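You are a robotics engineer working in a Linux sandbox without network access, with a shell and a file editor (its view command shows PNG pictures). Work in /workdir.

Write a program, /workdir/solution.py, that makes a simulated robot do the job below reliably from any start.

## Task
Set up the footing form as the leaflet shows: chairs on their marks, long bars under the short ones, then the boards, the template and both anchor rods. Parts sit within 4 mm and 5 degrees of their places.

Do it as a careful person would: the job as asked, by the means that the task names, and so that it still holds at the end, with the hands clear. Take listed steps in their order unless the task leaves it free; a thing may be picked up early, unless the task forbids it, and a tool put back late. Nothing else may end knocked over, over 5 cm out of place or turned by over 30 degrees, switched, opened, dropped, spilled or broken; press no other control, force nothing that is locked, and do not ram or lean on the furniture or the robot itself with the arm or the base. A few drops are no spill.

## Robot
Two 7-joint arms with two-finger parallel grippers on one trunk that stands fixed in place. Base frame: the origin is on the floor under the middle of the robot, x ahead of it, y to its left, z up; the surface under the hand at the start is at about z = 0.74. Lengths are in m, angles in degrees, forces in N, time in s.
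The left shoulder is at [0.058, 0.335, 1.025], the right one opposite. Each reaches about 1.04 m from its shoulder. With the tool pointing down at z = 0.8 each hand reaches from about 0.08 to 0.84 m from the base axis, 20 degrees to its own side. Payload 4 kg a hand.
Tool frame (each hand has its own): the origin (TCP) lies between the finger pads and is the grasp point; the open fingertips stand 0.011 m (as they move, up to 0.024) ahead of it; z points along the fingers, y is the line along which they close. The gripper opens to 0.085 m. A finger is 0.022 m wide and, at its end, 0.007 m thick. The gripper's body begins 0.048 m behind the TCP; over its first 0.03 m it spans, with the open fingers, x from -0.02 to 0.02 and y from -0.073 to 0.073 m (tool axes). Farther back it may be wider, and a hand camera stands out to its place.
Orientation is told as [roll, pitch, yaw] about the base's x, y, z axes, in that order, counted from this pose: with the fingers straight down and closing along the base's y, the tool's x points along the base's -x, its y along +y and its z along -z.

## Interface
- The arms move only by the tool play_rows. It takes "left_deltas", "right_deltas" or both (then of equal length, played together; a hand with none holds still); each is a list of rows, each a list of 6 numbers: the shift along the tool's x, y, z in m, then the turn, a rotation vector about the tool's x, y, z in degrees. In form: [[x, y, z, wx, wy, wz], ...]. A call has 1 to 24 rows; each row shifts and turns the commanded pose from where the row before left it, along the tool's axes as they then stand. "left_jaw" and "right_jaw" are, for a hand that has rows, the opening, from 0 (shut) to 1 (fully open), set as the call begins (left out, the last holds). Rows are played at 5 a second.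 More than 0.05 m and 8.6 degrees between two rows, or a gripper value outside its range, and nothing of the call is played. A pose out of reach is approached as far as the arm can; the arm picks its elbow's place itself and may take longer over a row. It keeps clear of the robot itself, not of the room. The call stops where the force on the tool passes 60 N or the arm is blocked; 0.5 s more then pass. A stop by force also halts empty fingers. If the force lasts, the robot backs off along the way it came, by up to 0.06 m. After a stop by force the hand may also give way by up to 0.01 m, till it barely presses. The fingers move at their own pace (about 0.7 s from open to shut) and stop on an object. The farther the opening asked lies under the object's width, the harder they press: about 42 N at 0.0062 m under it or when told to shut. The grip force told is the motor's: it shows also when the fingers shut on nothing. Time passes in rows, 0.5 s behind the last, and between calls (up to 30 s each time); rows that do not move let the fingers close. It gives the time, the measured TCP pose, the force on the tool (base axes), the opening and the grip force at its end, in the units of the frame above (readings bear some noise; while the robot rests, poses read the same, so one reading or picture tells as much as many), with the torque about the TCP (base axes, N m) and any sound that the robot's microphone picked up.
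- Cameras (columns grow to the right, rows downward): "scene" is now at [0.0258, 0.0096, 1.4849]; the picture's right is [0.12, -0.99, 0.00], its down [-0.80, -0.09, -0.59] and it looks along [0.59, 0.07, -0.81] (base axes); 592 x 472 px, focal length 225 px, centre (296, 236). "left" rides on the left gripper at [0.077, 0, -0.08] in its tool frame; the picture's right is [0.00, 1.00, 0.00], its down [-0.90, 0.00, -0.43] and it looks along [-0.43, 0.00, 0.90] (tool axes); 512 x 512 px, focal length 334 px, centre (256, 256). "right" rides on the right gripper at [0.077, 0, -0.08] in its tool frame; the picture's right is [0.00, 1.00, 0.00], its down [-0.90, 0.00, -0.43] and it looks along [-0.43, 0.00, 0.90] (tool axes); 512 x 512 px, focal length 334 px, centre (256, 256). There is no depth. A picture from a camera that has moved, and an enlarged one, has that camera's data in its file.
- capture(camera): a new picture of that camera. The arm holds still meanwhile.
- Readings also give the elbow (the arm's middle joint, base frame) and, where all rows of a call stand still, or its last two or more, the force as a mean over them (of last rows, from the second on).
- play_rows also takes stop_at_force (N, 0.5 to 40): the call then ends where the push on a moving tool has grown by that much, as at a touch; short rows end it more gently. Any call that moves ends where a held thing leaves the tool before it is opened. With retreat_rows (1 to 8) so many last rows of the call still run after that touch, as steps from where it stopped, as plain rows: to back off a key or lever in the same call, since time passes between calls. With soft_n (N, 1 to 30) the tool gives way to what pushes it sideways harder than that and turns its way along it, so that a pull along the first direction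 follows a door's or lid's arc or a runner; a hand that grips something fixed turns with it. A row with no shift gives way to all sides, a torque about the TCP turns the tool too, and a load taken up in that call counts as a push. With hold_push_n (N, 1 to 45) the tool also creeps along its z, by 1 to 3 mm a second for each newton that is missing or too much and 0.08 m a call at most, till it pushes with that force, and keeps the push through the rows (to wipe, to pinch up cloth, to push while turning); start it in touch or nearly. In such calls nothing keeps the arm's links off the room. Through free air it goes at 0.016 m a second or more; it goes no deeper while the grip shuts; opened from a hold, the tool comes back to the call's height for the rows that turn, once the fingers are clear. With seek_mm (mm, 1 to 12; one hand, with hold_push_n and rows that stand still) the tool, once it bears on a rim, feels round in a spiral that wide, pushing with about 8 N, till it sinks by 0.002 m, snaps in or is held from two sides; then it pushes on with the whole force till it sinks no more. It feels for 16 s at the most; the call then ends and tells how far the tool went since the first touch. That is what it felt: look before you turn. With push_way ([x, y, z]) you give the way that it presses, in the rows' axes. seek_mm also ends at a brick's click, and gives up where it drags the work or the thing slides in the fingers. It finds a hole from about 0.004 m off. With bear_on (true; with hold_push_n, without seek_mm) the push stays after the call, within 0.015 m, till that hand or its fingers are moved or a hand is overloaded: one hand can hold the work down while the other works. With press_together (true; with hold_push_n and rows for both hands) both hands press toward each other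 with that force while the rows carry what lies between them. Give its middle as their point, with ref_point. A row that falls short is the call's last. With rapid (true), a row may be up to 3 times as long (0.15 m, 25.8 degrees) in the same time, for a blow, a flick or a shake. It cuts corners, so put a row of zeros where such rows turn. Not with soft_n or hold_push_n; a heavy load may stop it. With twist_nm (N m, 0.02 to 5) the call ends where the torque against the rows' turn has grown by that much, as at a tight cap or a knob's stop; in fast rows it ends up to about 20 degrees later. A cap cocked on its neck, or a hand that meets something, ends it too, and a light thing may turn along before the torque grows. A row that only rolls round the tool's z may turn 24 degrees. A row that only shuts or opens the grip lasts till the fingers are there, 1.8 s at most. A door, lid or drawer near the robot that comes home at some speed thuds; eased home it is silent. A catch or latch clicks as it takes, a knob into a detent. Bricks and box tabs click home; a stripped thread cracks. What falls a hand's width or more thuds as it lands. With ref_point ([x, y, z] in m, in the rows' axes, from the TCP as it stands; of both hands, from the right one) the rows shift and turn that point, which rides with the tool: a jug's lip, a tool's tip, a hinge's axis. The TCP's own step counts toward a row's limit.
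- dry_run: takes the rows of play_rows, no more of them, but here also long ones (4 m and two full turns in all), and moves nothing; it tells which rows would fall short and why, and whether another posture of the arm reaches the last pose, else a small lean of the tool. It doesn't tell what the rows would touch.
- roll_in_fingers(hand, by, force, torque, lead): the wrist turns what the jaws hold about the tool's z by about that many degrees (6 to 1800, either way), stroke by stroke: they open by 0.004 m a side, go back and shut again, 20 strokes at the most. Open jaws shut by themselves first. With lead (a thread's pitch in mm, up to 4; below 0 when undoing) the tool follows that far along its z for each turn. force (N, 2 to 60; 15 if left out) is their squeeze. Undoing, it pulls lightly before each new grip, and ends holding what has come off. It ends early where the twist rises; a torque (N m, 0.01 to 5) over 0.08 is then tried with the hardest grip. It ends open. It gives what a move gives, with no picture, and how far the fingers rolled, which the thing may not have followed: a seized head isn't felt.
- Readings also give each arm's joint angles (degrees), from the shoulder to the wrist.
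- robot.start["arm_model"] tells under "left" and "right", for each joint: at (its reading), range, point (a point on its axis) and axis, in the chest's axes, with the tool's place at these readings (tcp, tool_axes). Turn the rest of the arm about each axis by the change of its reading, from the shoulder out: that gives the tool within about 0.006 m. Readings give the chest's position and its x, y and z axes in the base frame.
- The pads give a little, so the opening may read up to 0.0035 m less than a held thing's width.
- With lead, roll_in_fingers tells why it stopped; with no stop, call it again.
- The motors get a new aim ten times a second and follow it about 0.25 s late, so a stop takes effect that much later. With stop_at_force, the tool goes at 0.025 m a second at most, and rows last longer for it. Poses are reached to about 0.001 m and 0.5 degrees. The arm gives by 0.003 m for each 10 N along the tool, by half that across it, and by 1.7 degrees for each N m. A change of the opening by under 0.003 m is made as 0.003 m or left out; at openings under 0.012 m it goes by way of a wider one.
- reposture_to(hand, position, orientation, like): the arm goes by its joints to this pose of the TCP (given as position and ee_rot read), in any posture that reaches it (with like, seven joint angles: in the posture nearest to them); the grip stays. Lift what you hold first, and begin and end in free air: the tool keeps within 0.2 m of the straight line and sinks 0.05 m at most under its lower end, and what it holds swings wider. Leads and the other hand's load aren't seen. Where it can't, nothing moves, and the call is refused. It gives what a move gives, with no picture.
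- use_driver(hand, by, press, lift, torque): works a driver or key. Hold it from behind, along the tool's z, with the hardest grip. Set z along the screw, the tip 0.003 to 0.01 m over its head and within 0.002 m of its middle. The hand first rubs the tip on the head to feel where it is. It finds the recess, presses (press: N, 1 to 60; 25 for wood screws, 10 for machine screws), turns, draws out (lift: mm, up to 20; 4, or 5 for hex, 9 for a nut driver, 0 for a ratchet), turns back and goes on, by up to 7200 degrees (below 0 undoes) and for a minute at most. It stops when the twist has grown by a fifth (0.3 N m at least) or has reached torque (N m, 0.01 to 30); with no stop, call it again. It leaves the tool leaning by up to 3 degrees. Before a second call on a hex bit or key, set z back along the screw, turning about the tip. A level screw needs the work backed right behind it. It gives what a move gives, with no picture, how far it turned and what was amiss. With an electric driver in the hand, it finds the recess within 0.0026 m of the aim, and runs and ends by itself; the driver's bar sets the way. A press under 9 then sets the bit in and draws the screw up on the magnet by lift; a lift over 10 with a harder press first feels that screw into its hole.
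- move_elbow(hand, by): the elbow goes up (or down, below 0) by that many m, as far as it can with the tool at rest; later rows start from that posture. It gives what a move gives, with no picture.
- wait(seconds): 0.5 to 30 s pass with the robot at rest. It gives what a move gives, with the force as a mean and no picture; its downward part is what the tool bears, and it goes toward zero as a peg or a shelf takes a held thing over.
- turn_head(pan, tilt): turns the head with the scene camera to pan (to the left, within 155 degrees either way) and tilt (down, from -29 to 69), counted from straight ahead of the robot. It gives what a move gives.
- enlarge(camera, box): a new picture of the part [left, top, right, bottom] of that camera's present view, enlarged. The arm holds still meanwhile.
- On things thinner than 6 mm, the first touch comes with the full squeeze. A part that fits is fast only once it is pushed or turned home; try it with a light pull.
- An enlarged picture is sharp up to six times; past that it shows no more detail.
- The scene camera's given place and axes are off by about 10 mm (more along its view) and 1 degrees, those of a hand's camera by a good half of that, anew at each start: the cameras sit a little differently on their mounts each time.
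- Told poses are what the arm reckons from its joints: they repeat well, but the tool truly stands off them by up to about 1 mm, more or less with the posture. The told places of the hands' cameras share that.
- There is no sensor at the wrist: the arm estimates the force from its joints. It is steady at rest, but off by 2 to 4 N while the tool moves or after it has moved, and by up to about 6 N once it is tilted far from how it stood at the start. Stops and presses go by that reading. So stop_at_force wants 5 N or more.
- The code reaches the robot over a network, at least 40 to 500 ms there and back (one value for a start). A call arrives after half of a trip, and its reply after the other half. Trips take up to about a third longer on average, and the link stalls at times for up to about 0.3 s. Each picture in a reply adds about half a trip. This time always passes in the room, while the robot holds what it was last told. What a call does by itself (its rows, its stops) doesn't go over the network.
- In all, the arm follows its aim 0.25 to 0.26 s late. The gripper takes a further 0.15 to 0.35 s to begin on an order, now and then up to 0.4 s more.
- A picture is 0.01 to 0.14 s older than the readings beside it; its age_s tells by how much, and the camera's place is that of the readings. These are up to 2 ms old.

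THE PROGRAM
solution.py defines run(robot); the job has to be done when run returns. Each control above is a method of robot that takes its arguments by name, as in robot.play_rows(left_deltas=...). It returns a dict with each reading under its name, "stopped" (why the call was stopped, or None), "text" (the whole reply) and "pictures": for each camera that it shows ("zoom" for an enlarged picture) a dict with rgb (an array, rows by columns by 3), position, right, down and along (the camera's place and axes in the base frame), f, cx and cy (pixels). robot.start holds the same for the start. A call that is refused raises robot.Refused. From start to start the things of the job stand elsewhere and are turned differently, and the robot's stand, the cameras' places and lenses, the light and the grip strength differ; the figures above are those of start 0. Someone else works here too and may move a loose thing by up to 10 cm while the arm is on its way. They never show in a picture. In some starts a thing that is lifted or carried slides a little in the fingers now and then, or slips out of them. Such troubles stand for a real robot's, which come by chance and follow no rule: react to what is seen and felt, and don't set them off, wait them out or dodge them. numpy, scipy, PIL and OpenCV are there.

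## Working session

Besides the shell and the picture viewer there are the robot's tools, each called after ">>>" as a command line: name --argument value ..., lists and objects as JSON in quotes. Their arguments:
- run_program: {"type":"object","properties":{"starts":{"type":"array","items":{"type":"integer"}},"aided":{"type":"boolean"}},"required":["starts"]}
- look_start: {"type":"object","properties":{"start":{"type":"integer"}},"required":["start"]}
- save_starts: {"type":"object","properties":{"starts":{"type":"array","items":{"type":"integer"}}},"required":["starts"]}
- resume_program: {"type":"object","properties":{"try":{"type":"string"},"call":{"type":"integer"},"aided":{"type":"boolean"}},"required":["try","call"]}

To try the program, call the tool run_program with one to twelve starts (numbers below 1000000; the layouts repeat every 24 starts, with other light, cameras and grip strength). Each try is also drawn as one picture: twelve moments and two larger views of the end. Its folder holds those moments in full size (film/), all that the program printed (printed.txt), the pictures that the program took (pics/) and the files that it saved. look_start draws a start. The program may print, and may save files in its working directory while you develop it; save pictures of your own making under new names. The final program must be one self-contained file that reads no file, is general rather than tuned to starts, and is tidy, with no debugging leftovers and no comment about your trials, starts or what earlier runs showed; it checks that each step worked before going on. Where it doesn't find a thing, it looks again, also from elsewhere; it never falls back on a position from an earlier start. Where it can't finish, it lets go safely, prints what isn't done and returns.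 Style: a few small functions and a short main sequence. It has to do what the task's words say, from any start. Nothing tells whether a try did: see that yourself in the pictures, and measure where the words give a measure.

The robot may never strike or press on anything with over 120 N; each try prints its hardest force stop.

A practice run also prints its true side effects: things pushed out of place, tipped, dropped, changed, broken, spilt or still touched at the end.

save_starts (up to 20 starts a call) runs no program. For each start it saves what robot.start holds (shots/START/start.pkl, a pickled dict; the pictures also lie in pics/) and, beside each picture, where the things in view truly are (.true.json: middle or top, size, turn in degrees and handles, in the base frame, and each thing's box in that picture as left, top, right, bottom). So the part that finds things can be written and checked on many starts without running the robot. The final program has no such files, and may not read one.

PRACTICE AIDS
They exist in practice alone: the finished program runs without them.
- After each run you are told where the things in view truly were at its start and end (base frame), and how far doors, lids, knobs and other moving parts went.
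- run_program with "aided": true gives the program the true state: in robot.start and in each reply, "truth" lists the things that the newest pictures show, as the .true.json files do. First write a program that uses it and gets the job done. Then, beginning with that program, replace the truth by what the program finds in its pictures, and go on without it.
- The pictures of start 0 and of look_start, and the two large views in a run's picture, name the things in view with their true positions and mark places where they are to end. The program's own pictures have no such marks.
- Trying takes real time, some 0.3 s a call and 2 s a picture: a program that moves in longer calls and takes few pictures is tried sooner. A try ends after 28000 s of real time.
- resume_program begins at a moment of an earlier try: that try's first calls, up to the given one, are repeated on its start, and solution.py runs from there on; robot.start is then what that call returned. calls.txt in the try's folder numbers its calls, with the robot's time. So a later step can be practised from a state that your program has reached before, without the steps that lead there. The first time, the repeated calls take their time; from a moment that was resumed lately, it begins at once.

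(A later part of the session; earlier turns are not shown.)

```bash
cd /workdir && cat src/a_geo.py src/b_view.py
```

```text
"""Sets up the footing form: chairs, long bars, short bars, boards, template, anchor rods.

Parts are found by colour and shape, then measured by fitting their edge models to the
pictures. All poses are 4x4 matrices in the base frame; lengths in m, angles in radians.
"""
from collections import Counter, namedtuple
from functools import cached_property, lru_cache
from itertools import product

import cv2
import numpy as np
from numpy.linalg import inv, norm
from scipy.linalg import block_diag
from scipy.ndimage import gaussian_filter1d
from scipy.optimize import least_squares
from scipy.spatial.transform import Rotation

DEG = np.pi / 180
TABLE = 0.74


# ---------------------------------------------------------------- geometry

def frame(shift=(0, 0, 0), turn=(0, 0, 0)):
    pose = np.eye(4)
    pose[:3, :3] = cv2.Rodrigues(np.array(turn, float))[0]
    pose[:3, 3] = shift
    return pose


def flat(x, y, z, yaw=0.0):
    return frame((x, y, z), (0, 0, yaw))


def nudge(six):
    return frame(six[:3], six[3:6])


def raised(pose, height):
    return frame((0, 0, height)) @ pose


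def apply(pose, points):
    return np.asarray(points) @ pose[:3, :3].T + pose[:3, 3]


def turn_of(pose):
    return Rotation.from_matrix(pose[:3, :3]).as_rotvec()


def yaw_of(pose):
    return np.arctan2(pose[1, 0] - pose[0, 1], pose[0, 0] + pose[1, 1])


def wrap(angle):
    return (angle + np.pi) % (2 * np.pi) - np.pi


def unit(vectors):
    return vectors / np.maximum(norm(vectors, axis=-1, keepdims=True), 1e-12)


def gap(a, b):
    """Distance and angle between two poses."""
    return norm(a[:3, 3] - b[:3, 3]), norm(turn_of(inv(a) @ b))


def tool_pose(point, heading, lean=(0, 0)):
    """Fingers down, camera toward the heading, then the fingers swung toward the lean."""
    return frame(point, (lean[1], -lean[0], 0)) @ flat(0, 0, 0, heading) @ np.diag([1., -1, -1, 1])


def heading_and_lean(tools):
    x, z = tools[..., :3, 0], tools[..., :3, 2]
    ahead = x[..., :2] + z[..., :2] * x[..., 2:] / (1.000001 - z[..., 2:])
    return np.arctan2(ahead[..., 1], ahead[..., 0]), unit(z[..., :2]) * np.arccos(np.clip(-z[..., 2:], -1, 1))


# ---------------------------------------------------------------- shapes

class Shape:
    """Boxes and cylinders (along x) that hide and obstruct, and edges to match in pictures.

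    An edge sample is a row: point, tangent, and the side that is brighter (zero if unknown).
    """

    def __init__(self, spacing=0.004, vagueness=0.0004):
        self.spacing, self.vagueness, self.boxes, self.cylinders = spacing, vagueness, [], []
        self.edges = np.zeros((0, 9))

    def box(self, x, y, z):
        self.boxes.append(np.sort([x, y, z]).T)

    def cylinder(self, start, end, radius):
        self.cylinders.append((start, end, radius))
        self.box((start, end), (-radius, radius), (-radius, radius))

    def line(self, a, b, bright=(0, 0, 0)):
        a, b = np.array(a, float), np.array(b, float)
        count = max(1, round(norm(b - a) / self.spacing))
        rows = [np.r_[a + (b - a) * (i + 0.5) / count, unit(b - a), bright] for i in range(count)]
        self.edges = np.vstack([self.edges, rows])

    def outline(self, x, y, z, inside=0, corner=0.0):
        """A level rectangle; inside is 1 where it is brighter than its surroundings, -1 where darker."""
        (x0, x1), (y0, y1) = sorted(x), sorted(y)
        for side, sign in ((y0, inside), (y1, -inside)):
            self.line((x0 + corner, side, z), (x1 - corner, side, z), (0, sign, 0))
        for side, sign in ((x0, inside), (x1, -inside)):
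            self.line((side, y0 + corner, z), (side, y1 - corner, z), (sign, 0, 0))

    def uprights(self, xs, ys, z):
        for x, y in product(xs, ys):
            self.line((x, y, z[0]), (x, y, z[1]))

    def hole(self, x, z, radius):
        for angle in np.arange(12) * np.pi / 6:
            out = np.array([np.cos(angle), np.sin(angle), 0])
            self.edges = np.vstack([self.edges, np.r_[(x, 0, z) + radius * out, -out[1], out[0], 0, out]])

    def samples(self, eye):
        """The edges, with the outlines that the cylinders show to an eye in the shape's frame."""
        rows = [self.edges]
        toward = np.r_[0, unit(eye[1:])]
        across = np.cross((1, 0, 0), toward)
        for start, end, radius in self.cylinders:
            count = max(1, round((end - start) / self.spacing))
            along = np.outer(start + (end - start) * (np.arange(count) + 0.5) / count, (1, 0, 0))
            cosine = min(radius / max(norm(eye[1:]), 1e-6), 1)
            for sign in (-1, 1):
                out = cosine * toward + sign * np.sqrt(1 - cosine ** 2) * across
                rows.append(np.c_[along + radius * out, np.tile(np.r_[1, 0, 0, out], (count, 1))])
            for x, sign in ((start, -1), (end, 1)):
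                facing = np.sign(eye[0] - x) == sign
                angles = np.linspace(-1.1, 1.1, int(radius / 0.0009)) + np.pi * facing
                out = np.outer(np.cos(angles), toward) + np.outer(np.sin(angles), across)
                rows.append(np.c_[(x, 0, 0) + radius * out, np.cross((1, 0, 0), out),
                                  np.tile((sign, 0, 0), (len(out), 1))])
        return np.vstack(rows)

    @cached_property
    def corners(self):
        return np.array([corner for low, high in self.boxes for corner in product(*zip(low, high))])

    @cached_property
    def bounds(self):
        return np.array([self.corners.min(0), self.corners.max(0)])

    @cached_property
    def core(self):
        """Points spread through the inside of the boxes."""
        points = []
        for low, high in self.boxes:
            counts = np.ceil((high - low) / max(2.5 * self.spacing, 0.0075)).astype(int)
            axes = [a + (b - a) * (np.arange(n) + 0.5) / n for a, b, n in zip(low, high, counts)]
            points.append(np.stack(np.meshgrid(*axes), -1).reshape(-1, 3))
        return np.vstack(points)

    @cached_property
    def skin(self):
        """Points on the surface, closer on the thin pieces."""
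        points = []
        for low, high in self.boxes:
            spacing = np.clip((high - low).min() / 3, 0.003, 0.012)
            axes = [np.linspace(a, b, int(np.ceil((b - a) / spacing)) + 1) for a, b in zip(low, high)]
            grid = np.stack(np.meshgrid(*axes), -1).reshape(-1, 3)
            points.append(grid[((grid == low) | (grid == high)).any(1)])
            if self.cylinders:
                points[-1][:, 1:] *= high[1] / np.maximum(norm(points[-1][:, 1:], axis=1, keepdims=True), high[1])
        return np.vstack(points)


def both(half):
    return -half, half


THICK, HIGH, NOTCH, NOTCH_DEPTH = 0.019, 0.0889, 0.0206, 0.045
MARK_X, MARK_Y = 0.075, 0.05
WALL_X, WALL_Y = 0.1365, 0.1111
PLATE, SEAT, CHAIR_HIGH, PIN = 0.012, 0.0297, 0.06, 0.016
BAR = 0.0127
ROD_HOLE, ROD_BELOW, NUT_TOP, ROD_TOP, WASHER = 0.035, 0.08, 0.014, 0.035, 0.016


def casting_shape():
    shape = Shape(0.007, 0.00015)
    shape.box(both(0.1845), both(0.157), (-PLATE, 0))
    shape.outline(both(0.1843), both(0.157), -0.0005)
    for x, y in product(both(MARK_X), both(MARK_Y)):
        for half, inside in ((0.0245, 1), (0.0215, -1)):
            shape.outline((x - half, x + half), (y - half, y + half), 0, inside, 0.003)
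    for sign in (-1, 1):
        for x, y in (((sign * 0.147, sign * 0.166), both(0.07)), (both(0.08), (sign * 0.1215, sign * 0.1405))):
            shape.box(x, y, (0, 0.0117))
            shape.outline(x, y, 0.0117, 1)
    return shape


def chair_shape():
    shape = Shape(0.002)
    shape.box(both(0.02), both(0.02), (0, 0.0035))
    shape.outline(both(0.02), both(0.02), 0.0035, corner=0.005)
    shape.outline(both(0.02), both(0.02), 0, corner=0.005)
    shape.box(both(0.0115), both(0.0115), (SEAT - 0.004, SEAT))
    shape.outline(both(0.0115), both(0.0115), SEAT, corner=0.005)
    for sx, sy in product((-1, 1), repeat=2):
        x, y = (sx * 0.007, sx * 0.0135), (sy * 0.007, sy * 0.0135)
        tip_x, tip_y = (sx * 0.0105, sx * 0.0135), (sy * 0.0105, sy * 0.0135)
        shape.box(x, y, (0.0035, 0.05))
        shape.box(tip_x, tip_y, (0.05, CHAIR_HIGH))
        shape.uprights(x, y, (0.005, 0.049))
        shape.uprights(x[1:], y[1:], (0.049, CHAIR_HIGH))
        shape.outline(tip_x, tip_y, CHAIR_HIGH)
    return shape


def bar_shape(length):
    shape = Shape()
    shape.cylinder(-length / 2, length / 2, BAR / 2 - 0.0004)
    return shape


def board_shape(notch_at, open_above):
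    """A board on its edge, with a notch near each end; those with notches above carry a pin."""
    shape, y, top = Shape(), both(THICK / 2), HIGH - 0.0007
    inner, outer, end = notch_at - NOTCH / 2, notch_at + NOTCH / 2, notch_at + 0.0299
    floor = HIGH - NOTCH_DEPTH if open_above else NOTCH_DEPTH
    body, toothed = ((0, floor), (floor, top)) if open_above else ((floor, top), (0, floor))
    teeth = [(-end, -outer), both(inner), (outer, end)]
    shape.box(both(end), y, body)
    for x in teeth:
        shape.box(x, y, toothed)
    for x in teeth if open_above else [both(end)]:
        shape.outline(x, y, top, 1)
    for x in [both(end)] if open_above else teeth:
        shape.outline(x, y, 0.0003)
    for x in ((-outer, -inner), (inner, outer)):
        shape.outline(x, y, floor)
        shape.uprights(x, y, toothed)
    shape.uprights(both(end), y, (0, top))
    if open_above:
        shape.box(both(0.003), both(0.003), (top, HIGH + PIN))
    return shape


def template_shape():
    shape = Shape()
    shape.box(both(0.158), both(0.019), (0, THICK - 0.0007))
    for z in (0.0007, THICK - 0.0007):
        shape.outline(both(0.158), both(0.019), z)
    for sign, (x, radius) in product((-1, 1), ((ROD_HOLE, 0.0069), (WALL_X, 0.00365))):
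        shape.hole(sign * x, THICK - 0.0009, radius)
    return shape


def rod_shape():
    """Along x from the tip to the top, with the origin under the washer."""
    shape = Shape(0.003)
    for start, end, radius in ((-ROD_BELOW, 0, 0.006), (0, 0.003, WASHER), (0.003, NUT_TOP, 0.0103),
                               (NUT_TOP, ROD_TOP, 0.006)):
        shape.cylinder(start, end, radius)
    return shape


def block_shape():
    shape = Shape()
    shape.box(both(0.065), both(0.03), (0, 0.0395))
    shape.outline(both(0.065), both(0.03), 0.0395, 1)
    for x in both(0.03):
        shape.hole(x, 0.04, 0.0072)
    return shape


def rest_shape():
    shape = Shape()
    for sign in (-1, 1):
        beam, rail = (sign * 0.048, sign * 0.067), (sign * 0.069, sign * 0.083)
        shape.box(both(0.085), beam, (0, 0.013))
        shape.box(rail, both(0.048), (0, 0.01))
        shape.outline(rail, both(0.048), 0.01, 1)
        for x in ((-0.085, -0.074), (-0.052, -0.032), (-0.01, 0.01), (0.032, 0.052), (0.074, 0.085)):
            shape.box(x, beam, (0.013, 0.022))
            shape.outline(x, beam, 0.022, 1)
    return shape


def leaflet_shape():
    """Behind its lower edge, which runs along y."""
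    shape = Shape()
    for step in range(6):
        shape.box((0.028 * step if step else -0.012, 0.2), both(0.212), (0, 0.045 * (step + 1)))
    return shape


def fingertip_reach(opening):
    return np.sqrt(0.0572 ** 2 - (opening / 2 - 0.0055) ** 2) - 0.0329


@lru_cache(None)
def gripper_shape(opening):
    shape, half, tip = Shape(), opening / 2, fingertip_reach(opening)
    for sign in (-1, 1):
        for x, inner, outer, near, far in ((0.011, 0, 0.007, 0.012, 0), (0.011, 0, 0.010, 0.024, 0.012),
                                           (0.011, 0, 0.014, 0.038, 0.024), (0.0195, 0.002, 0.032, 0.072, 0.038)):
            shape.box(both(x), (sign * (half + inner), sign * (half + outer)), (tip - near, tip - far))
    shape.box(both(0.02), both(0.073), (-0.1, -0.048))
    shape.box(both(0.04), both(0.045), (-0.15, -0.075))
    shape.box(both(0.047), both(0.047), (-0.36, -0.15))
    shape.box((0.047, 0.08), both(0.047), (-0.2, -0.14))
    shape.box((0.058, 0.106), both(0.02), (-0.12, -0.074))
    return shape


def fingertips_shape():
    """The outline that the open pads show to the hand's camera."""
    shape, tip = Shape(0.0015, 0), fingertip_reach(0.085)
    shape.box(both(0.001), both(0.001), (0, 0.001))
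    for sign in (-1, 1):
        inner = sign * 0.0425
        shape.line((0.009, inner, tip), (-0.009, inner, tip), (0, -sign, 0))
        shape.line((-0.011, inner, tip - 0.003), (-0.011, inner, tip - 0.034), (0, -sign, 0))
        shape.line((0.011, inner, tip), (0.011, inner + sign * 0.006, tip))
    return shape


ROUND = ("long bar", "short bar", "rod")
SHAPES = {
    "casting board": casting_shape(), "chair": chair_shape(),
    "long bar": bar_shape(0.21), "short bar": bar_shape(0.16),
    "short board": board_shape(WALL_Y, True), "long board": board_shape(WALL_X, False),
    "template": template_shape(), "rod": rod_shape(),
    "rod block": block_shape(), "bar rest": rest_shape(), "leaflet": leaflet_shape(),
    "fingertips": fingertips_shape(),
}


def crossing(boxes, eye, rays):
    """How far along each ray it enters and leaves each box."""
    a, b = (boxes[:, 0] - eye) / rays, (boxes[:, 1] - eye) / rays
    return np.minimum(a, b).max(2), np.maximum(a, b).min(2)


class Thing:
    """A shape at a pose. A fitted thing also tells what share of how many edge samples were met."""

    def __init__(self, kind, pose, shape=None):
        self.kind, self.pose, self.shape = kind, pose, shape or SHAPES[kind]
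        self.share, self.count = 0.0, 0

    @property
    def at(self):
        return self.pose[:3, 3]

    @property
    def corners(self):
        return apply(self.pose, self.shape.corners)

    @property
    def middle(self):
        return apply(self.pose, self.shape.bounds.mean(0))

    @property
    def fallen(self):
        return self.kind not in ROUND and self.pose[2, 2] < 0.7

    @property
    def confirmed(self):
        return self.share > 0.55 and self.count > 40

    @property
    def refuted(self):
        return self.share < 0.38 and self.count > 80

    def moved(self, pose):
        return Thing(self.kind, pose, self.shape)

    def adopt(self, fit):
        """Takes on a new measurement; one that differs by no more than its noise counts half."""
        step = inv(self.pose) @ fit.pose
        slight = norm(fit.corners - self.corners, axis=1).max() < 0.002
        self.pose = self.pose @ frame(step[:3, 3] / 2, turn_of(step) / 2) if slight else fit.pose

    def distance(self, points, limit=np.inf):
        """Of each point from the thing, up to the limit; below zero inside."""
        (low, high), boxes = self.shape.bounds, np.array(self.shape.boxes)
        local, distances = apply(inv(self.pose), points), np.full(len(points), limit)
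        if self.shape.cylinders:
            local[:, 1], local[:, 2] = norm(local[:, 1:], axis=1), 0
        near = ((local > low - limit) & (local < high + limit)).all(1)
        out = np.maximum(boxes[:, 0] - local[near, None], local[near, None] - boxes[:, 1])
        distances[near] = (norm(np.maximum(out, 0), axis=2) + np.minimum(out.max(2), 0)).min(1)
        return np.minimum(distances, limit)

    def hides(self, points, eye):
        """Which points lie behind the thing, seen from the eye."""
        back = inv(self.pose)
        eye = apply(back, eye)
        rays = (apply(back, points) - eye)[:, None] + 1e-9
        enter, leave = crossing(self.shape.bounds[None], eye, rays)
        hidden = ((enter < leave) & (enter < 1) & (leave > 0))[:, 0]
        if not hidden.any():
            return hidden
        rays = rays[hidden]
        enter, leave = crossing(np.array(self.shape.boxes) + [[0.0004], [-0.0004]], eye, rays)
        if self.shape.cylinders:
            radii = np.array([cylinder[2] for cylinder in self.shape.cylinders]) - 0.0004
            square = (rays[..., 1:] ** 2).sum(2)
            middle = -(rays[..., 1:] @ eye[1:]) / square
            spread = middle ** 2 - (eye[1:] @ eye[1:] - radii ** 2) / square
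            half = np.where(spread > 0, np.sqrt(abs(spread)), -1)
            enter, leave = np.maximum(enter, middle - half), np.minimum(leave, middle + half)
        hidden[hidden] = ((enter < leave) & (enter < 1) & (enter > 0)).any(1)
        return hidden


# ---------------------------------------------------------------- pictures and edge fitting

class View:
    """A picture, the pose of its camera, and the parts of the robot that may be in the way."""

    def __init__(self, picture, pose, blockers=(), tint=0.0):
        self.rgb, self.tint, self.cues = picture["rgb"].astype(np.float32), tint, {}
        self.focal, self.centre = picture["f"], np.array([picture["cx"], picture["cy"]]) - 0.5
        self.pose, self.blockers = pose, blockers

    @property
    def eye(self):
        return self.pose[:3, 3]

    @cached_property
    def redness(self):
        """A picture in which only the chairs stand out, whatever light falls on them."""
        rgb = self.rgb / np.float32(np.exp(self.tint))
        return np.maximum(300 * (rgb[..., :1] - rgb[..., 1:2]) / (rgb.sum(2, keepdims=True) + 25), 25).repeat(3, 2)

    def pixels(self, seen):
        """Of points in the camera's frame."""
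        return seen[..., :2] / np.maximum(seen[..., 2:], 1e-3) * self.focal + self.centre

    def project(self, points):
        return self.pixels(apply(inv(self.pose), points))

    def shows(self, pixels, margin=3):
        return ((pixels > margin) & (pixels < np.array(self.rgb.shape[1::-1]) - 1 - margin)).all(-1)

    def sees(self, points, things=()):
        clear = self.shows(self.project(points))
        for thing in [*self.blockers, *things]:
            clear[clear] = ~thing.hides(points[clear], self.eye)
        return clear

    def free(self, things, level):
        """A mask of the pixels in which nothing known stands over that level."""
        mask = np.zeros(self.rgb.shape[:2], np.float32)
        mask[2:-2, 2:-2] = 1
        for thing in [*self.blockers, *things]:
            for corners in thing.corners.reshape(-1, 8, 3):
                seen = apply(inv(self.pose), np.maximum(corners, (-np.inf, -np.inf, level)))
                if corners[:, 2].max() > level and seen[:, 2].min() > 0.01:
                    cv2.fillConvexPoly(mask, cv2.convexHull(np.int32(self.pixels(seen).round())), 0)
        return mask


def told_pose(picture):
    axes = Rotation.from_matrix(np.c_[picture["right"], picture["down"], picture["along"]])
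    return frame(picture["position"], axes.as_rotvec())


def lookup(image, pixels):
    pixels = pixels.astype(np.float32)
    return cv2.remap(image, pixels[..., 0], pixels[..., 1], cv2.INTER_LINEAR, borderMode=cv2.BORDER_REPLICATE)


class Trace:
    """The edge samples of a thing that a view shows, and the picture's edges next to them."""

    def __init__(self, view, thing, others):
        eye = apply(inv(thing.pose), view.eye)
        samples = thing.shape.samples(eye)
        rays = samples[:, :3] - eye
        across = np.cross(unit(rays), samples[:, 3:6])
        apart = norm(across, axis=1) * thing.shape.spacing * view.focal / norm(rays, axis=1)
        keep = np.diff(np.cumsum(np.minimum(apart / 2, 1)) // 1, prepend=0) > 0
        self.view, self.image, self.vagueness, self.sided = view, view.rgb, thing.shape.vagueness, thing.kind != "rod"
        if thing.kind == "chair":
            beyond = [apply(thing.pose, eye + 2 * (rays + side * unit(across))) for side in both(0.001)]
            left, right = (thing.hides(points, view.eye) for points in beyond)
            samples[:, 6:], keep, self.image = unit(across) * (right - 0.5)[:, None], keep & (left != right), view.redness
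        self.samples = samples[keep][view.sees(apply(thing.pose, samples[keep, :3]), [thing, *others])]
        self.points, self.met = self.samples[:, :3], np.zeros(len(self.samples), bool)

    def search(self, seen_pose, width):
        """Looks across each sample for the strongest few edges within about that distance."""
        def pixels(offsets):
            return self.view.pixels(apply(seen_pose, self.points + 1e-4 * offsets))
        scale = self.view.focal / apply(seen_pose, self.points)[:, 2]
        self.width, self.slack = np.clip(round(width * np.median(scale)), 3, 45), np.maximum(0.00035 * scale, 0.7)
        self.origin = pixels(0)
        tangent = unit(pixels(self.samples[:, 3:6]) - self.origin)
        self.normal = tangent[:, ::-1] * (1, -1)
        side = np.sign(((pixels(self.samples[:, 6:]) - self.origin) * self.normal).sum(1))
        self.swell, polarity = side * np.hypot(0.4, self.vagueness * scale), (side * self.sided)[:, None]
        steps = np.arange(-self.width - 3, self.width + 3.1, 0.5)
        across = self.origin[:, None] + steps[:, None] * self.normal[:, None]
        colours = sum(lookup(self.image, across + k * tangent[:, None]) for k in (-2, -1, 0, 1, 2)) / 5
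        slope = 2 * gaussian_filter1d(colours, 1.5, axis=1, order=1)
        strength = np.where(polarity, polarity * slope.mean(2), norm(slope, axis=2) / 1.73)
        left, middle, right = strength[:, 4:-6], strength[:, 5:-5], strength[:, 6:-4]
        peaks = np.where((middle > left) & (middle >= right), middle, 0)
        fine = steps[5:-5] + 0.25 * (left - right) / np.minimum(left - 2 * middle + right, -1e-6)
        best = np.argsort(-peaks, axis=1)[:, :4]
        peaks = np.take_along_axis(peaks, best, 1)
        self.found = np.take_along_axis(fine, best, 1)
        self.weight = np.clip((peaks - 1.5) / 5, 0, 1) * np.clip(peaks / (0.5 * peaks[:, :1] + 1e-6), 0, 1)

    def offsets(self, seen_pose):
        return ((self.view.pixels(apply(seen_pose, self.points)) - self.origin) * self.normal).sum(1)

    def pull(self, offsets, narrowing):
        """How far each sample lies from its likely edge, and the weight of that."""
        spread = np.maximum(self.width / narrowing, self.slack)
        misses = self.found - offsets[:, None]
        likely = self.weight * np.exp(-0.5 * (misses / spread[:, None]) ** 2)
        total = likely.sum(1)
        miss, sure = (likely * misses).sum(1) / (total + 1e-9), total / (total + 0.2)
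        self.met = (sure > 0.4) & (abs(miss) < 1.7 * self.slack)
        return miss, sure / np.maximum(spread, 1) ** 2


def align(pairs, arrange, sigma, widths):
    """Finds the parameters, each with its prior spread, that lay the models on the pictures' edges.

    pairs holds (view, thing, other things); arrange gives, for each pair, the thing's pose in the
    camera's frame. The bright parts of each pair may also look a little swollen or shrunk.
    Returns the parameters and the last trace of each pair.
    """
    sigma = np.array(sigma, float)
    values = np.zeros(len(sigma))
    for width in widths:
        poses = arrange(values)
        traces = [Trace(view, thing.moved(view.pose @ pose), others) for (view, thing, others), pose in zip(pairs, poses)]
        live = [(i, trace) for i, trace in enumerate(traces) if len(trace.points)]
        if not live:
            break
        for i, trace in live:
            trace.search(poses[i], width)

        def offsets(parameters):
            moved = arrange(parameters)
            return np.concatenate([trace.offsets(moved[i]) for i, trace in live])

        slopes = np.stack([offsets(values + step) / 1e-5 for step in 1e-5 * np.eye(len(sigma))], 1)
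        slopes = np.hstack([slopes, block_diag(*[trace.swell[:, None] for _, trace in live])])
        begun, firmness = np.r_[values, np.zeros(len(live))], np.r_[sigma ** -2, np.ones(len(live))]
        cuts, change = np.cumsum([len(trace.points) for _, trace in live])[:-1], np.zeros(len(begun))
        for narrowing in np.geomspace(2, 6, 8):
            now = np.split(slopes @ change, cuts)
            misses, weights = np.hstack([trace.pull(part, narrowing) for (_, trace), part in zip(live, now)])
            normal = slopes.T @ (weights[:, None] * slopes) + np.diag(firmness)
            change += np.linalg.solve(normal, slopes.T @ (weights * misses) - firmness * (begun + change))
        values = values + change[:len(sigma)]
    return values, traces


def refine(thing, views, others, sigma, anchors=(), pivot=None, widths=(0.008, 0.003)):
    """The thing fitted to the views. It may move as sigma says, in the pivot's axes or its own.

    Each view may be a little off; the anchors, things whose poses are known, set it right.
    """
    pivot, centre = thing.pose if pivot is None else pivot, frame(thing.middle)
    held, backs = inv(pivot) @ thing.pose, [inv(view.pose) @ centre for view in views]
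    pairs = [(view, thing, others) for view in views]
    pairs += [(view, anchor, [thing, *others]) for anchor in anchors for view in views]

    def arrange(values):
        cameras = [back @ nudge(six) @ frame(-thing.middle) for back, six in zip(backs, values[6:].reshape(-1, 6))]
        poses = [pivot @ nudge(values) @ held] + [anchor.pose for anchor in anchors]
        return [camera @ pose for pose in poses for camera in cameras]

    jitter = [0.001] * 3 + [0.002] * 3 if anchors else [0.0005, 0.0005, 0.001] + [0.0005] * 3
    values, traces = align(pairs, arrange, [*sigma, *jitter * len(views)], widths)
    fitted = thing.moved(pivot @ nudge(values) @ held)
    met = np.concatenate([trace.met for trace in traces[:len(views)]])
    lengthwise = np.concatenate([abs(trace.samples[:, 3]) > 0.7 for trace in traces[:len(views)]])
    shares = [met[group].mean() for group in (lengthwise, ~lengthwise) if group.sum() >= 5]
    fitted.share, fitted.count = np.mean(shares or 0), len(met)
    return fitted
```

```bash
cd /workdir && cat src/c_arm.py
```

```text
# ---------------------------------------------------------------- arms

UPPER_ARM, FOREARM, WRIST, REACH, FULL_OPEN = 0.4208, 0.3143, 0.3095, 0.729, 0.085
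CAMERA = frame((0.077, 0, -0.08), (0, -25.5 * DEG, 0)) @ flat(0, 0, 0, np.pi / 2)


class Setback(Exception):
    """A step that did not work and may be tried again."""


class Arm:
    """One arm. Its poses are the told ones, corrected by what its camera has seen."""

    def __init__(self, cell, name):
        self.cell, self.robot, self.name = cell, cell.robot, name
        self.side = 1 if name == "left" else -1
        start = self.robot.start
        self.shoulder = np.add(start["chest position"], start["arm_model"][name]["point"][1])
        self.home = tool_pose((0.45, 0.6 * self.side, 1.04), 0.5 * self.side)
        self.offset, self.camera, self.tint = np.eye(4), CAMERA, 0.0
        self.aim, self.asked = self.told(), FULL_OPEN
        self.load = None  # the part in the fingers, in the tool's frame
        self.plan = None  # how it was taken

    def read(self, what):
        return np.array(self.cell.reply[f"{self.name}_{what}"], float)

    def told(self):
        turn = Rotation.from_euler("xyz", self.read("ee_rot"), degrees=True).as_rotvec()
        return frame(self.read("position"), turn) @ np.diag([-1., 1, -1, 1])

    @property
    def pose(self):
        return self.offset @ self.told()

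    @property
    def opening(self):
        return min(round(float(self.read("opening")), 3), FULL_OPEN)

    @property
    def holding(self):
        """Whether the fingers have stopped at the width of the part."""
        width = self.plan.grip.width if self.load else 0
        return (self.asked + width) / 2 < self.read("opening") < width + 0.003

    @property
    def wound(self):
        """Whether the joints have drifted far from the plain posture with the elbow up."""
        joints = self.read("joint angles")
        return min(joints[[1, 5]]) < 0 or abs(joints[[2, 4]]).max() > 75

    def span(self, tools):
        """From the shoulder to the wrist."""
        return tools[..., :3, 3] - WRIST * tools[..., :3, 2] - self.shoulder

    def twist(self, tools):
        """About how far the last joint stands from the middle of its range."""
        span = self.span(tools)
        return wrap(heading_and_lean(tools)[0] - np.arctan2(span[..., 1], span[..., 0]))

    def strain(self, tools):
        """How awkward each pose is with the elbow up; infinite out of reach."""
        length, along = norm(self.span(tools), axis=-1), unit(self.span(tools))
        cosine = np.clip((FOREARM ** 2 + length ** 2 - UPPER_ARM ** 2) / (2 * FOREARM * length), -1, 1)[..., None]
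        forearm = cosine * along - np.sqrt(1 - cosine ** 2) * unit((0, 0, 1) - along[..., 2:] * along)
        bend = np.arccos(np.clip((forearm * tools[..., :3, 2]).sum(-1), -1, 1)) / DEG
        stoop = np.arccos(np.clip((self.span(tools) - FOREARM * forearm)[..., 2] / UPPER_ARM, -1, 1)) / DEG
        twist = abs(self.twist(tools)) / DEG
        strain = (np.maximum(abs(length - 0.52) - 0.14, 0) / 0.04) ** 2 + (twist / 100) ** 4 \
            + (np.maximum(abs(bend - 55) - 35, 0) / 15) ** 2 + (np.maximum(22 - stoop, 0) / 10) ** 2
        return np.where((length > 0.28) & (length < REACH) & (bend < 112) & (twist < 140), strain, np.inf)

    def drawn_in(self, tool):
        """The pose, moved toward the shoulder on its level if it is out of reach."""
        span = self.span(tool)
        excess = norm(span[:2]) - np.sqrt(max(REACH ** 2 - span[2] ** 2, 0.01))
        return frame(np.r_[-max(excess, 0) * unit(span[:2]), 0]) @ tool

    def between(self, a, b, step=0.045, turn=7.5 * DEG):
        """Poses on the straight way from a to b that keep the last joint inside its range."""
        (heading, lean), (goal_heading, goal_lean) = heading_and_lean(a), heading_and_lean(b)
        swing = wrap(goal_heading - heading)
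        swing += 2 * np.pi * round((self.twist(b) - self.twist(a) - swing) / (2 * np.pi))
        count = max(norm(b[:3, 3] - a[:3, 3]) / step, (abs(swing) + norm(goal_lean - lean)) / turn, 1)
        return [tool_pose(a[:3, 3] + t * (b[:3, 3] - a[:3, 3]), heading + t * swing, lean + t * (goal_lean - lean))
                for t in np.linspace(0, 1, int(np.ceil(count - 0.02)) + 1)[1:]]

    def rows(self, goals, **sizes):
        """The told poses on the way through the goals, and the rows that lead there."""
        poses = [self.aim]
        for goal in goals:
            poses += self.between(poses[-1], inv(self.offset) @ goal, **sizes)
        steps = [inv(a) @ b for a, b in zip(poses, poses[1:])]
        return poses[1:], [np.r_[step[:3, 3], turn_of(step) / DEG].tolist() for step in steps]

    def play(self, rows, aim, **options):
        reply = self.cell.reply = self.robot.play_rows(**{f"{self.name}_deltas": rows}, **options)
        distance, angle = gap(aim, self.told())
        self.aim = self.told() if reply["stopped"] or distance > 0.002 or angle > DEG else aim
        return not reply["stopped"] and distance < 0.008 and angle < 4 * DEG

    def move(self, *goals, step=0.045, **options):
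        """Goes through the goals; tells whether it got there."""
        poses, rows = self.rows(goals, step=step)
        return all(self.play(rows[i:i + 24], poses[i:i + 24][-1], **options) for i in range(0, len(rows), 24))

    def set_jaws(self, opening):
        self.asked = float(np.clip(opening, 0, FULL_OPEN))
        self.play([[0.0] * 6] * 2, self.aim, **{f"{self.name}_jaw": self.asked / FULL_OPEN})

    def can_follow(self, goals):
        rows = self.rows(goals, step=0.5, turn=45 * DEG)[1]
        return "fall short" not in self.robot.dry_run(**{f"{self.name}_deltas": rows[:24]})["text"]

    def reposture(self, tool):
        """Goes by the joints to the pose, with the elbow up and the wrist unwound."""
        told = inv(self.offset) @ tool
        angles = Rotation.from_matrix(told[:3, :3] @ np.diag([-1, 1, -1])).as_euler("xyz", degrees=True)
        bearing = np.arctan2(*self.span(told)[1::-1])
        like = [-self.side * bearing / DEG, 25, 0, 85, 0, 60, -self.side * self.twist(told) / DEG]
        self.cell.reply = self.robot.reposture_to(hand=self.name, position=told[:3, 3].tolist(),
                                                  orientation=angles.tolist(), like=[float(a) for a in like])
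        self.aim = self.told()

    def solids(self):
        """The gripper and the links, as they stand."""
        things = [Thing("hand", self.pose, gripper_shape(self.opening))]
        joints = [self.shoulder, self.read("elbow"), self.shoulder + self.span(self.pose)]
        for a, b in zip(joints, joints[1:]):
            link = Shape()
            link.cylinder(-0.05, norm(b - a) + 0.05, 0.06)
            axis = np.cross((1, 0, 0), b - a)
            things.append(Thing("link", frame(a, unit(axis) * np.arctan2(norm(axis), (b - a)[0])), link))
        return things

    def viewpoint(self, target, distance, twist, lean, aside):
        """The tool pose from which the camera looks at the target from that far."""
        bearing = np.arctan2(*(target - self.shoulder)[1::-1])
        tool = tool_pose((0, 0, 0), bearing + twist, lean * np.array([np.cos(bearing + aside), np.sin(bearing + aside)]))
        return frame(target - apply(tool @ CAMERA, (0, 0, distance))) @ tool


@lru_cache(None)
def hand_points(*openings):
    """Points on the gripper at these openings, and the room that each wants on top of the least."""
    points = np.unique(np.vstack([gripper_shape(opening).skin for opening in openings]), axis=0)
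    return points, np.interp(-points[:, 2], (0.015, 0.05, 0.1, 0.3), (0, 0.003, 0.006, 0.02))


def clearance(points, margins, things, limit):
    """The least room between the points, less their margins, and the things, up to the limit."""
    margins = np.broadcast_to(margins, len(points))
    for thing in things:
        corners, reach = thing.corners, limit + margins
        near = np.nonzero(points[:, 2] - reach < corners[:, 2].max())[0]
        outside = np.maximum(corners.min(0) - points[near], points[near] - corners.max(0)).max(1)
        near = near[outside < reach[near]]
        if len(near):
            limit = min(limit, (thing.distance(points[near], reach[near].max()) - margins[near]).min() + 1e-9)
        if limit < 0:
            break
    return limit
```

```bash
cd /workdir && cat src/d_find.py
```

```text
# ---------------------------------------------------------------- finding things

WORKSPACE = (0.34, 1.06, -0.9, 0.9)
GRID = 0.002


def ramp(values, low, high):
    return np.clip((values - low) / (high - low), 0, 1)


def area_around(point, half):
    return point[0] - half, point[0] + half, point[1] - half, point[1] + half


def level_grid(area, z, step):
    x, y = np.meshgrid(np.arange(area[0], area[1], step), np.arange(area[2], area[3], step))
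    return np.stack([x, y, np.full_like(x, z)], -1)


def bench_colours(view):
    """Log colours of the picture where the bench top would be."""
    points = level_grid((0.45, 0.95, -0.65, 0.7), TABLE, 0.008).reshape(-1, 3)
    points = points[view.sees(points)]
    return np.log(lookup(view.rgb, view.project(points)[None])[0] + 4) if len(points) else np.full((1, 3), 5.0)


def bench_tint(views):
    """The colour cast of a camera, from the greyest part of what it sees."""
    colours = np.vstack([bench_colours(view) for view in views])
    tints = colours - colours.mean(1, keepdims=True)
    tint = np.zeros(3)
    for _ in range(3):
        away = norm(tints - tint, axis=1)
        tint = np.median(tints[away <= np.percentile(away, 40)], 0)
    return tint


def cue(view, name):
    """How well each pixel fits a material, from 0 to 1."""
    if not view.cues:
        colours = np.log(cv2.GaussianBlur(view.rgb, (0, 0), 0.8) + 4) - view.tint
        bench = bench_colours(view) - view.tint
        greyness = bench.std(1)
        light = colours.mean(2) - np.median(bench[greyness <= max(np.percentile(greyness, 15), 0.03)])
        red, yellow = colours[..., 0] - colours[..., 1], colours[..., 1] - colours[..., 2]
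        blue = -red - yellow
        cues = {
            "orange": ramp(red, 0.28, 0.42) * ramp(yellow, 0.12, 0.22) * ramp(colours[..., 0], 3.9, 4.3),
            "yellow": ramp(yellow - abs(red), 0.2, 0.35),
            "rust": ramp(red, 0.07, 0.15) * ramp(-red, -0.55, -0.42) * ramp(red - yellow, -0.02, 0.05),
            "pale": ramp(light, 0.08, 0.24) * ramp(-yellow, -0.5, -0.35),
            "steel": ramp(blue - (cv2.medianBlur(np.uint8(np.clip(128 + 250 * blue, 0, 255)), 51) - 127.5) / 250, 0.015, 0.06),
        }
        cues["dark rust"] = cues["rust"] * ramp(-light, 0.1, 0.35)
        cues["wood"] = np.maximum(cues["pale"], ramp(yellow, 0.16, 0.24) * ramp(light, -0.4, -0.1))
        cues["paper"] = cues["pale"] * ramp(blue, -0.03, 0.02)
        cues["bench"] = ramp(-np.hypot(red, yellow), -0.1, -0.06) * ramp(light, -0.9, -0.6)
        view.cues = {key: value.astype(np.float32) for key, value in cues.items()}
    return view.cues[name]


def plan_view(views, material, points, others=()):
    """How well the views agree that the points of a level grid are of that material."""
    image, seen = np.zeros((2, *points.shape[:2]), np.float32)
    for view in views:
        pixels = view.project(points)
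        free = lookup(view.free(others, points[0, 0, 2] + 0.002), pixels)
        image += free * lookup(cue(view, material), pixels)
        seen += free
    return image / np.maximum(seen, 1)


def find_bench(views):
    """The area of the bench top, as far back as the arms reach."""
    points = level_grid(WORKSPACE, TABLE, 0.004)
    grey = cv2.morphologyEx(np.uint8(plan_view(views, "bench", points) > 0.5), cv2.MORPH_OPEN, np.ones((5, 5)))
    rows = np.nonzero(grey.mean(1) > 0.4)[0]
    if len(rows) < 50:
        raise Setback("the bench top does not show")
    columns = np.nonzero(grey[rows].mean(0) > 0.4)[0]
    return points[0, columns[0], 0], WORKSPACE[1], points[rows[0], 0, 1], points[rows[-1], 0, 1]


class Pattern:
    """How a thing at rest looks from above: patches of one material at one height over its support.

    The patches are (x, y) ranges about the thing's place; rest is its pose in that place.
    """

    def __init__(self, material, height, patches, least, step=3, rim=0.009, rest=np.eye(4)):
        self.material, self.height, self.patches = material, height, patches
        self.least, self.step, self.rim, self.rest = least, step, rim, rest

    def kernel(self, yaw, side):
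        """The patches less their rim: all of it, or on one side alone."""
        half = int((max(np.hypot(max(map(abs, x)), max(map(abs, y))) for x, y in self.patches) + self.rim) / GRID) + 2
        mask = np.zeros((2 * half + 1,) * 2, np.uint8)
        for x, y in self.patches:
            corners = apply(flat(0, 0, 0, yaw), [(x[i], y[j], 0) for i, j in ((0, 0), (0, 1), (1, 1), (1, 0))])
            cv2.fillConvexPoly(mask, np.int32((corners[:, :2] / GRID + half) * 16), 1, shift=4)
        away = cv2.distanceTransform(1 - mask, cv2.DIST_L2, 3) * GRID
        local = apply(flat(0, 0, 0, -yaw), level_grid((-half, half + 1) * 2, 0, 1) * GRID)
        rim = (away > 0.003) & (away < self.rim) & (side * local[..., 1] >= 0)
        rim = rim * np.where(abs(local[..., 0]) > max(max(x) for x, _ in self.patches), 4, 1)
        return np.float32(mask / mask.sum() - rim / max(rim.sum(), 1))

    def places(self, views, others, area, support, most=12):
        """The best matches in a plan view made of all the views, as level poses on the support."""
        points = level_grid(area, support + self.height, GRID)
        image = plan_view(views, self.material, points, others)
        rows, columns = np.nonzero(image > 0.4)
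        if len(rows) < 20:
            return []
        crop = np.s_[max(rows.min() - 20, 0):rows.max() + 20, max(columns.min() - 20, 0):columns.max() + 20]
        image, points = image[crop], points[crop]
        best, yaws = np.zeros_like(image), np.zeros_like(image)
        for yaw in np.arange(0, 180, self.step) * DEG:
            score = np.min([cv2.filter2D(image, -1, self.kernel(yaw, side), borderType=cv2.BORDER_CONSTANT)
                            for side in (both(1) if self.material == "steel" else [0])], 0)
            yaws[score > best] = yaw
            best = np.maximum(best, score)
        found = []
        while len(found) < most and best.max() > self.least:
            at = np.unravel_index(best.argmax(), best.shape)
            found.append(flat(*points[at][:2], support, yaws[at]))
            local = abs(apply(inv(found[-1]), points))
            best[(local[..., 0] < max(1.8 * self.patches[0][0][1], 0.025)) & (local[..., 1] < 0.02)] = 0
        return found


ROD_LYING = frame((0.022, 0, WASHER), (0, -np.arcsin((WASHER - 0.006) / (ROD_BELOW - 0.002)), 0))
CHAIR_LYING = frame((-0.025, 0, 0.02), (0, 96.5 * DEG, 0))
BOARD_LYING = frame((0, HIGH / 2, THICK / 2), (np.pi / 2, 0, 0))
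BAR_LYING = frame((0, 0, BAR / 2))
CLEATS = [((sign * 0.147, sign * 0.166), both(0.07)) for sign in (1, -1)] + \
         [(both(0.08), (sign * 0.1215, sign * 0.1405)) for sign in (1, -1)]
BEAMS = [(both(0.085), (sign * 0.048, sign * 0.067)) for sign in (1, -1)] + \
        [((sign * 0.069, sign * 0.083), both(0.048)) for sign in (1, -1)]


def strip(length, width):
    return [(both(length / 2), both(width / 2))]


PATTERNS = {
    "casting board": Pattern("wood", PLATE + 0.012, CLEATS, 0.3, 2, 0.012),
    "rod block": Pattern("pale", 0.04, strip(0.13, 0.058), 0.5, 5),
    "bar rest": Pattern("pale", 0.018, BEAMS, 0.25),
    "short board": Pattern("pale", HIGH, strip(0.28, 0.017), 0.35, 2),
    "long board": Pattern("pale", HIGH, strip(0.33, 0.017), 0.35, 2),
    "template": Pattern("yellow", THICK, strip(0.316, 0.036), 0.3),
    "long bar": Pattern("dark rust", 0.008, strip(0.21, 0.01), 0.35, rest=BAR_LYING),
    "short bar": Pattern("dark rust", 0.008, strip(0.16, 0.01), 0.35, rest=BAR_LYING),
    "rod": Pattern("steel", 0.013, strip(0.113, 0.01), 0.15, 5, rest=ROD_LYING),
    "chair": Pattern("orange", 0.022, strip(0.03, 0.03), 0.33, 180, 0.035),
}
FALLEN = {
    "short board": Pattern("pale", THICK, strip(0.28, HIGH), 0.35, rest=BOARD_LYING),
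    "long board": Pattern("pale", THICK, strip(0.33, HIGH), 0.35, rest=BOARD_LYING),
    "chair": Pattern("orange", 0.02, strip(0.05, 0.03), 0.33, 30, 0.03, rest=CHAIR_LYING),
}
RESTING = (0.008, 0.008, 1e-4, 1e-4, 1e-4, 0.08)
SEATED = (0.0015, 0.0015, 1e-4, 1e-3, 1e-3, 0.02)
ASKEW = (0.008, 0.008, 0.005, 0.08, 0.04, 0.08)
LEANING = {
    "long bar": (0.008, 0.008, 0.003, 1e-4, 0.02, 0.06), "short bar": (0.008, 0.008, 0.003, 1e-4, 0.03, 0.06),
    "rod": (0.008, 0.006, 0.002, 1e-4, 0.06, 0.08), "chair": (0.005, 0.005, 0.001, 0.01, 0.01, 0.15),
    "template": (0.008, 0.008, 0.003, 0.03, 0.02, 0.06),
}


def patterns(kind):
    return [table[kind] for table in (PATTERNS, FALLEN) if kind in table]


def rest_of(thing):
    """The thing's pose at rest, and the heading of its place."""
    rest = patterns(thing.kind)[-thing.fallen].rest
    return rest, yaw_of(thing.pose @ inv(rest))


def on_the_bench(thing):
    """The thing if it lay flat on the bench where it is."""
    rest, yaw = rest_of(thing)
    level = thing.moved(flat(0, 0, TABLE, yaw) @ rest)
    return level.moved(frame((thing.middle - level.middle) * (1, 1, 0)) @ level.pose)


def settle(thing, views, others, base=None):
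    """A thing at rest, fitted to the few views that show it best; one in the form is measured against the base."""
    def worth(view):
        return view.sees(apply(thing.pose, thing.shape.core), others).mean() * view.focal / norm(view.eye - thing.at)

    worths = {view: worth(view) for view in views}
    best = sorted((view for view in views if worths[view] > 0), key=worths.get)[-4:]
    if not best:
        return thing.moved(thing.pose)
    if base:
        return refine(thing, best, others, SEATED, [base], frame(thing.middle), (0.004, 0.0015))
    sigma, pivot = ASKEW if thing.fallen else LEANING.get(thing.kind), flat(*thing.middle, rest_of(thing)[1])
    if sigma is None or len(best) == 1:
        return refine(thing, best, others, RESTING, pivot=pivot)
    free = refine(thing, best, others, sigma, pivot=pivot)
    level = on_the_bench(free)
    rise = free.middle[2] - level.middle[2]
    if rise > 0.004:
        return free
    level = refine(level, best, others, RESTING, pivot=frame(level.middle))
    return free if rise > -0.001 and free.share > level.share + 0.08 else level


def cover(kind, poses, views, others, body=None):
    """For each pose, how much of the thing's body falls on its material in the views."""
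    body = SHAPES[kind].core if body is None else body
    points = np.stack([apply(pose, body) for pose in poses])
    total, count = np.zeros(len(poses)), 1e-9
    for view in views:
        clear = view.sees(points[len(poses) // 2], others)
        if clear.any():
            total += lookup(cue(view, PATTERNS[kind].material), view.project(points[:, clear])).sum(1)
            count += clear.sum()
    return total / count


def guesses(kind, place, rest, views, others):
    """The poses that a thing may have at a place; for a chair, the one near it that covers the most orange."""
    if kind != "chair":
        return [place @ flat(0, 0, 0, turn) @ rest for turn in (0, np.pi)[:1 + (kind == "rod" or rest is BOARD_LYING)]]
    turns = np.arange(0, 360, 15) if rest is CHAIR_LYING else np.arange(0, 90, 10)
    for reach, yaws in ((0.016, turns * DEG), (0.004, np.linspace(-9, 9, 5) * DEG)):
        steps = np.linspace(-reach, reach, 7)
        tries = [place @ flat(x, y, 0, yaw) for x, y, yaw in product(steps, steps, yaws)]
        place = tries[cover(kind, [pose @ rest for pose in tries], views, others).argmax()]
    return [place @ rest]


def clashes(thing, others, share=0.15):
    """Whether the thing takes up the same room as one of the others."""
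    return any(np.mean(one.distance(apply(two.pose, two.shape.core), 0.002) < 0.001) > share
               for other in others for one, two in ((thing, other), (other, thing)))


def credible(thing, views, others):
    share, covered = {"orange": (0.6, 0.7), "yellow": (0.6, 0.6), "dark rust": (0.6, 0.6), "steel": (0.72, 0.15),
                      "pale": (0.63, 0)}[PATTERNS[thing.kind].material]
    return thing.share > share and thing.count > 90 and cover(thing.kind, [thing.pose], views, others)[0] >= covered


def merit(thing, views, others):
    """Ranks rival fits. A bar that goes on beyond one of its ends is another bar."""
    beyond = np.outer(thing.shape.bounds[1, 0] + np.array([0.008, 0.016, 0.024]), (1, 0, 0))
    overhang = max(cover(thing.kind, [thing.pose], views, others, sign * beyond)[0] for sign in (-1, 1))
    return (thing.share - 0.4 - 0.25 * overhang * ("bar" in thing.kind)) * thing.count ** 0.3


def best_near(thing, views, others):
    """A long thing also fits fairly well when shifted along itself or onto a shadow, so its place is searched for."""
    best, step = settle(thing, views, others), np.ptp(thing.shape.bounds[:, 0]) / 20
    jumps = [flat(count * step, 0, 0) for count in (-1, 1, -2, 2, -3, 3, -4, 4)]
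    for jump in jumps + [flat(0, y, 0, y / step / 10) for y in both(0.005)]:
        if 0.4 < best.share < 0.8 and thing.kind in ("short board", "long board", "template", "rod"):
            fit = settle(thing.moved(best.pose @ jump), views, others)
            best = fit if fit.share > best.share + 0.03 else best
    return best


def detect(wanted, views, others, bench, disturbed=False):
    """The likeliest things that the views show, up to as many of each kind as the list names.

    Once something has gone wrong, they may also have fallen over or lie on the casting board.
    """
    found, area = [], np.add(bench, (-0.02, 0, -0.02, 0.02))
    for kind in sorted(set(wanted)):
        supports = (TABLE, TABLE + PLATE)[:1 + (disturbed or kind in ("long bar", "short bar"))]
        for pattern, support in product(patterns(kind)[:1 + disturbed], supports):
            for place in pattern.places(views, others, area, support):
                near = [view for view in views if view.shows(view.project(place[:3, 3]), -60)]
                things = [Thing(kind, pose) for pose in guesses(kind, place, pattern.rest, near, others)]
                found += [best_near(thing, near, others) for thing in things if not clashes(thing, others, 0.35)]
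    kept = []
    for thing in sorted(found, key=lambda fit: -merit(fit, views, others)):
        known = [*kept, *others]
        if sum(other.kind == thing.kind for other in kept) < wanted.count(thing.kind) and not clashes(thing, known):
            thing = best_near(thing, views, known)
            kept += [thing] * int(credible(thing, views, known))
    return kept


def find_leaflet(view):
    """From the lower edge of the largest sheet of paper at the back of the bench."""
    points = level_grid((0.8, 1.2, -0.5, 0.6), TABLE, 0.004)
    pixels = view.project(points)
    paper = np.uint8(lookup(cue(view, "paper"), pixels) * view.shows(pixels) > 0.5)
    count, labels, stats, _ = cv2.connectedComponentsWithStats(cv2.morphologyEx(paper, cv2.MORPH_OPEN, np.ones((3, 3))))
    if count < 2 or stats[1:, 4].max() < 800:
        return []
    sheet = labels == 1 + stats[1:, 4].argmax()
    rows = np.nonzero(sheet.any(1))[0]
    edge = points[rows, sheet[rows].argmax(1), :2]
    slope = np.median((edge[20:, 0] - edge[:-20, 0]) / (edge[20:, 1] - edge[:-20, 1]))
    offset = np.median(edge[:, 0] - slope * edge[:, 1])
    span = edge[abs(edge[:, 0] - slope * edge[:, 1] - offset) < 0.008, 1]
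    middle = (span.min() + span.max()) / 2
    return [Thing("leaflet", flat(offset + slope * middle, middle, TABLE, -np.arctan(slope)))]


# ---------------------------------------------------------------- calibration

def sight_casting_board(view, area):
    """The casting board as one view shows it, free in all six ways, in a list that is empty without it."""
    for place in PATTERNS["casting board"].places([view], [], area, TABLE, most=2):
        board = Thing("casting board", raised(place, PLATE))
        board = refine(board, [view], [], (0.01, 0.01, 0.02, 0.03, 0.03, 0.03), widths=(0.018, 0.01, 0.005, 0.002))
        if board.share > 0.6 and board.count > 200:
            return [board]
    return []


def sight_fingertips(pictures):
    """Where the camera sits on the hand, judged by the open fingertips alone, and that sighting."""
    view = View({**pictures[0], "rgb": np.max([picture["rgb"] for picture in pictures], 0)}, CAMERA)
    tips = refine(Thing("fingertips", np.eye(4)), [view], [], [0.008] * 3 + [1e-4] * 3,
                  widths=(0.013, 0.006, 0.003, 0.001))
    view.pose = inv(tips.pose) @ CAMERA
    return view, tips.moved(np.eye(4))


def solve_mount(sightings, fingertips):
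    """How a hand camera sits on its hand, and where that arm has the casting board.

    Each sighting is a view, taken to be from the fingertips' mount, and the thing as it showed there.
    """
    first = sightings[0][1]
    level = flat(*first.at[:2], TABLE + PLATE, yaw_of(first.pose))
    sigma = np.array([0.01] * 3 + [0.02] * 3 + [0.03, 0.03, 0.001, 0.003, 0.003, 0.03])

    def misses(values):
        parts = [values / sigma]
        for view, thing in [*sightings, fingertips]:
            points = thing.shape.edges[::len(thing.shape.edges) // 12, :3]
            modelled = np.eye(4)
            if thing.kind == "casting board":
                modelled = level @ nudge(values[6:]) @ flat(0, 0, 0, np.pi * (thing.pose[:3, 0] @ level[:3, 0] < 0))
            pixels = view.pixels(apply(inv(view.pose @ nudge(values)) @ modelled, points))
            parts.append((pixels - view.project(apply(thing.pose, points))).ravel() / 1.5)
        return np.concatenate(parts)

    values = least_squares(misses, np.zeros(12), x_scale=sigma, loss="soft_l1").x
    return fingertips[0].pose @ nudge(values), level @ nudge(values[6:])
```

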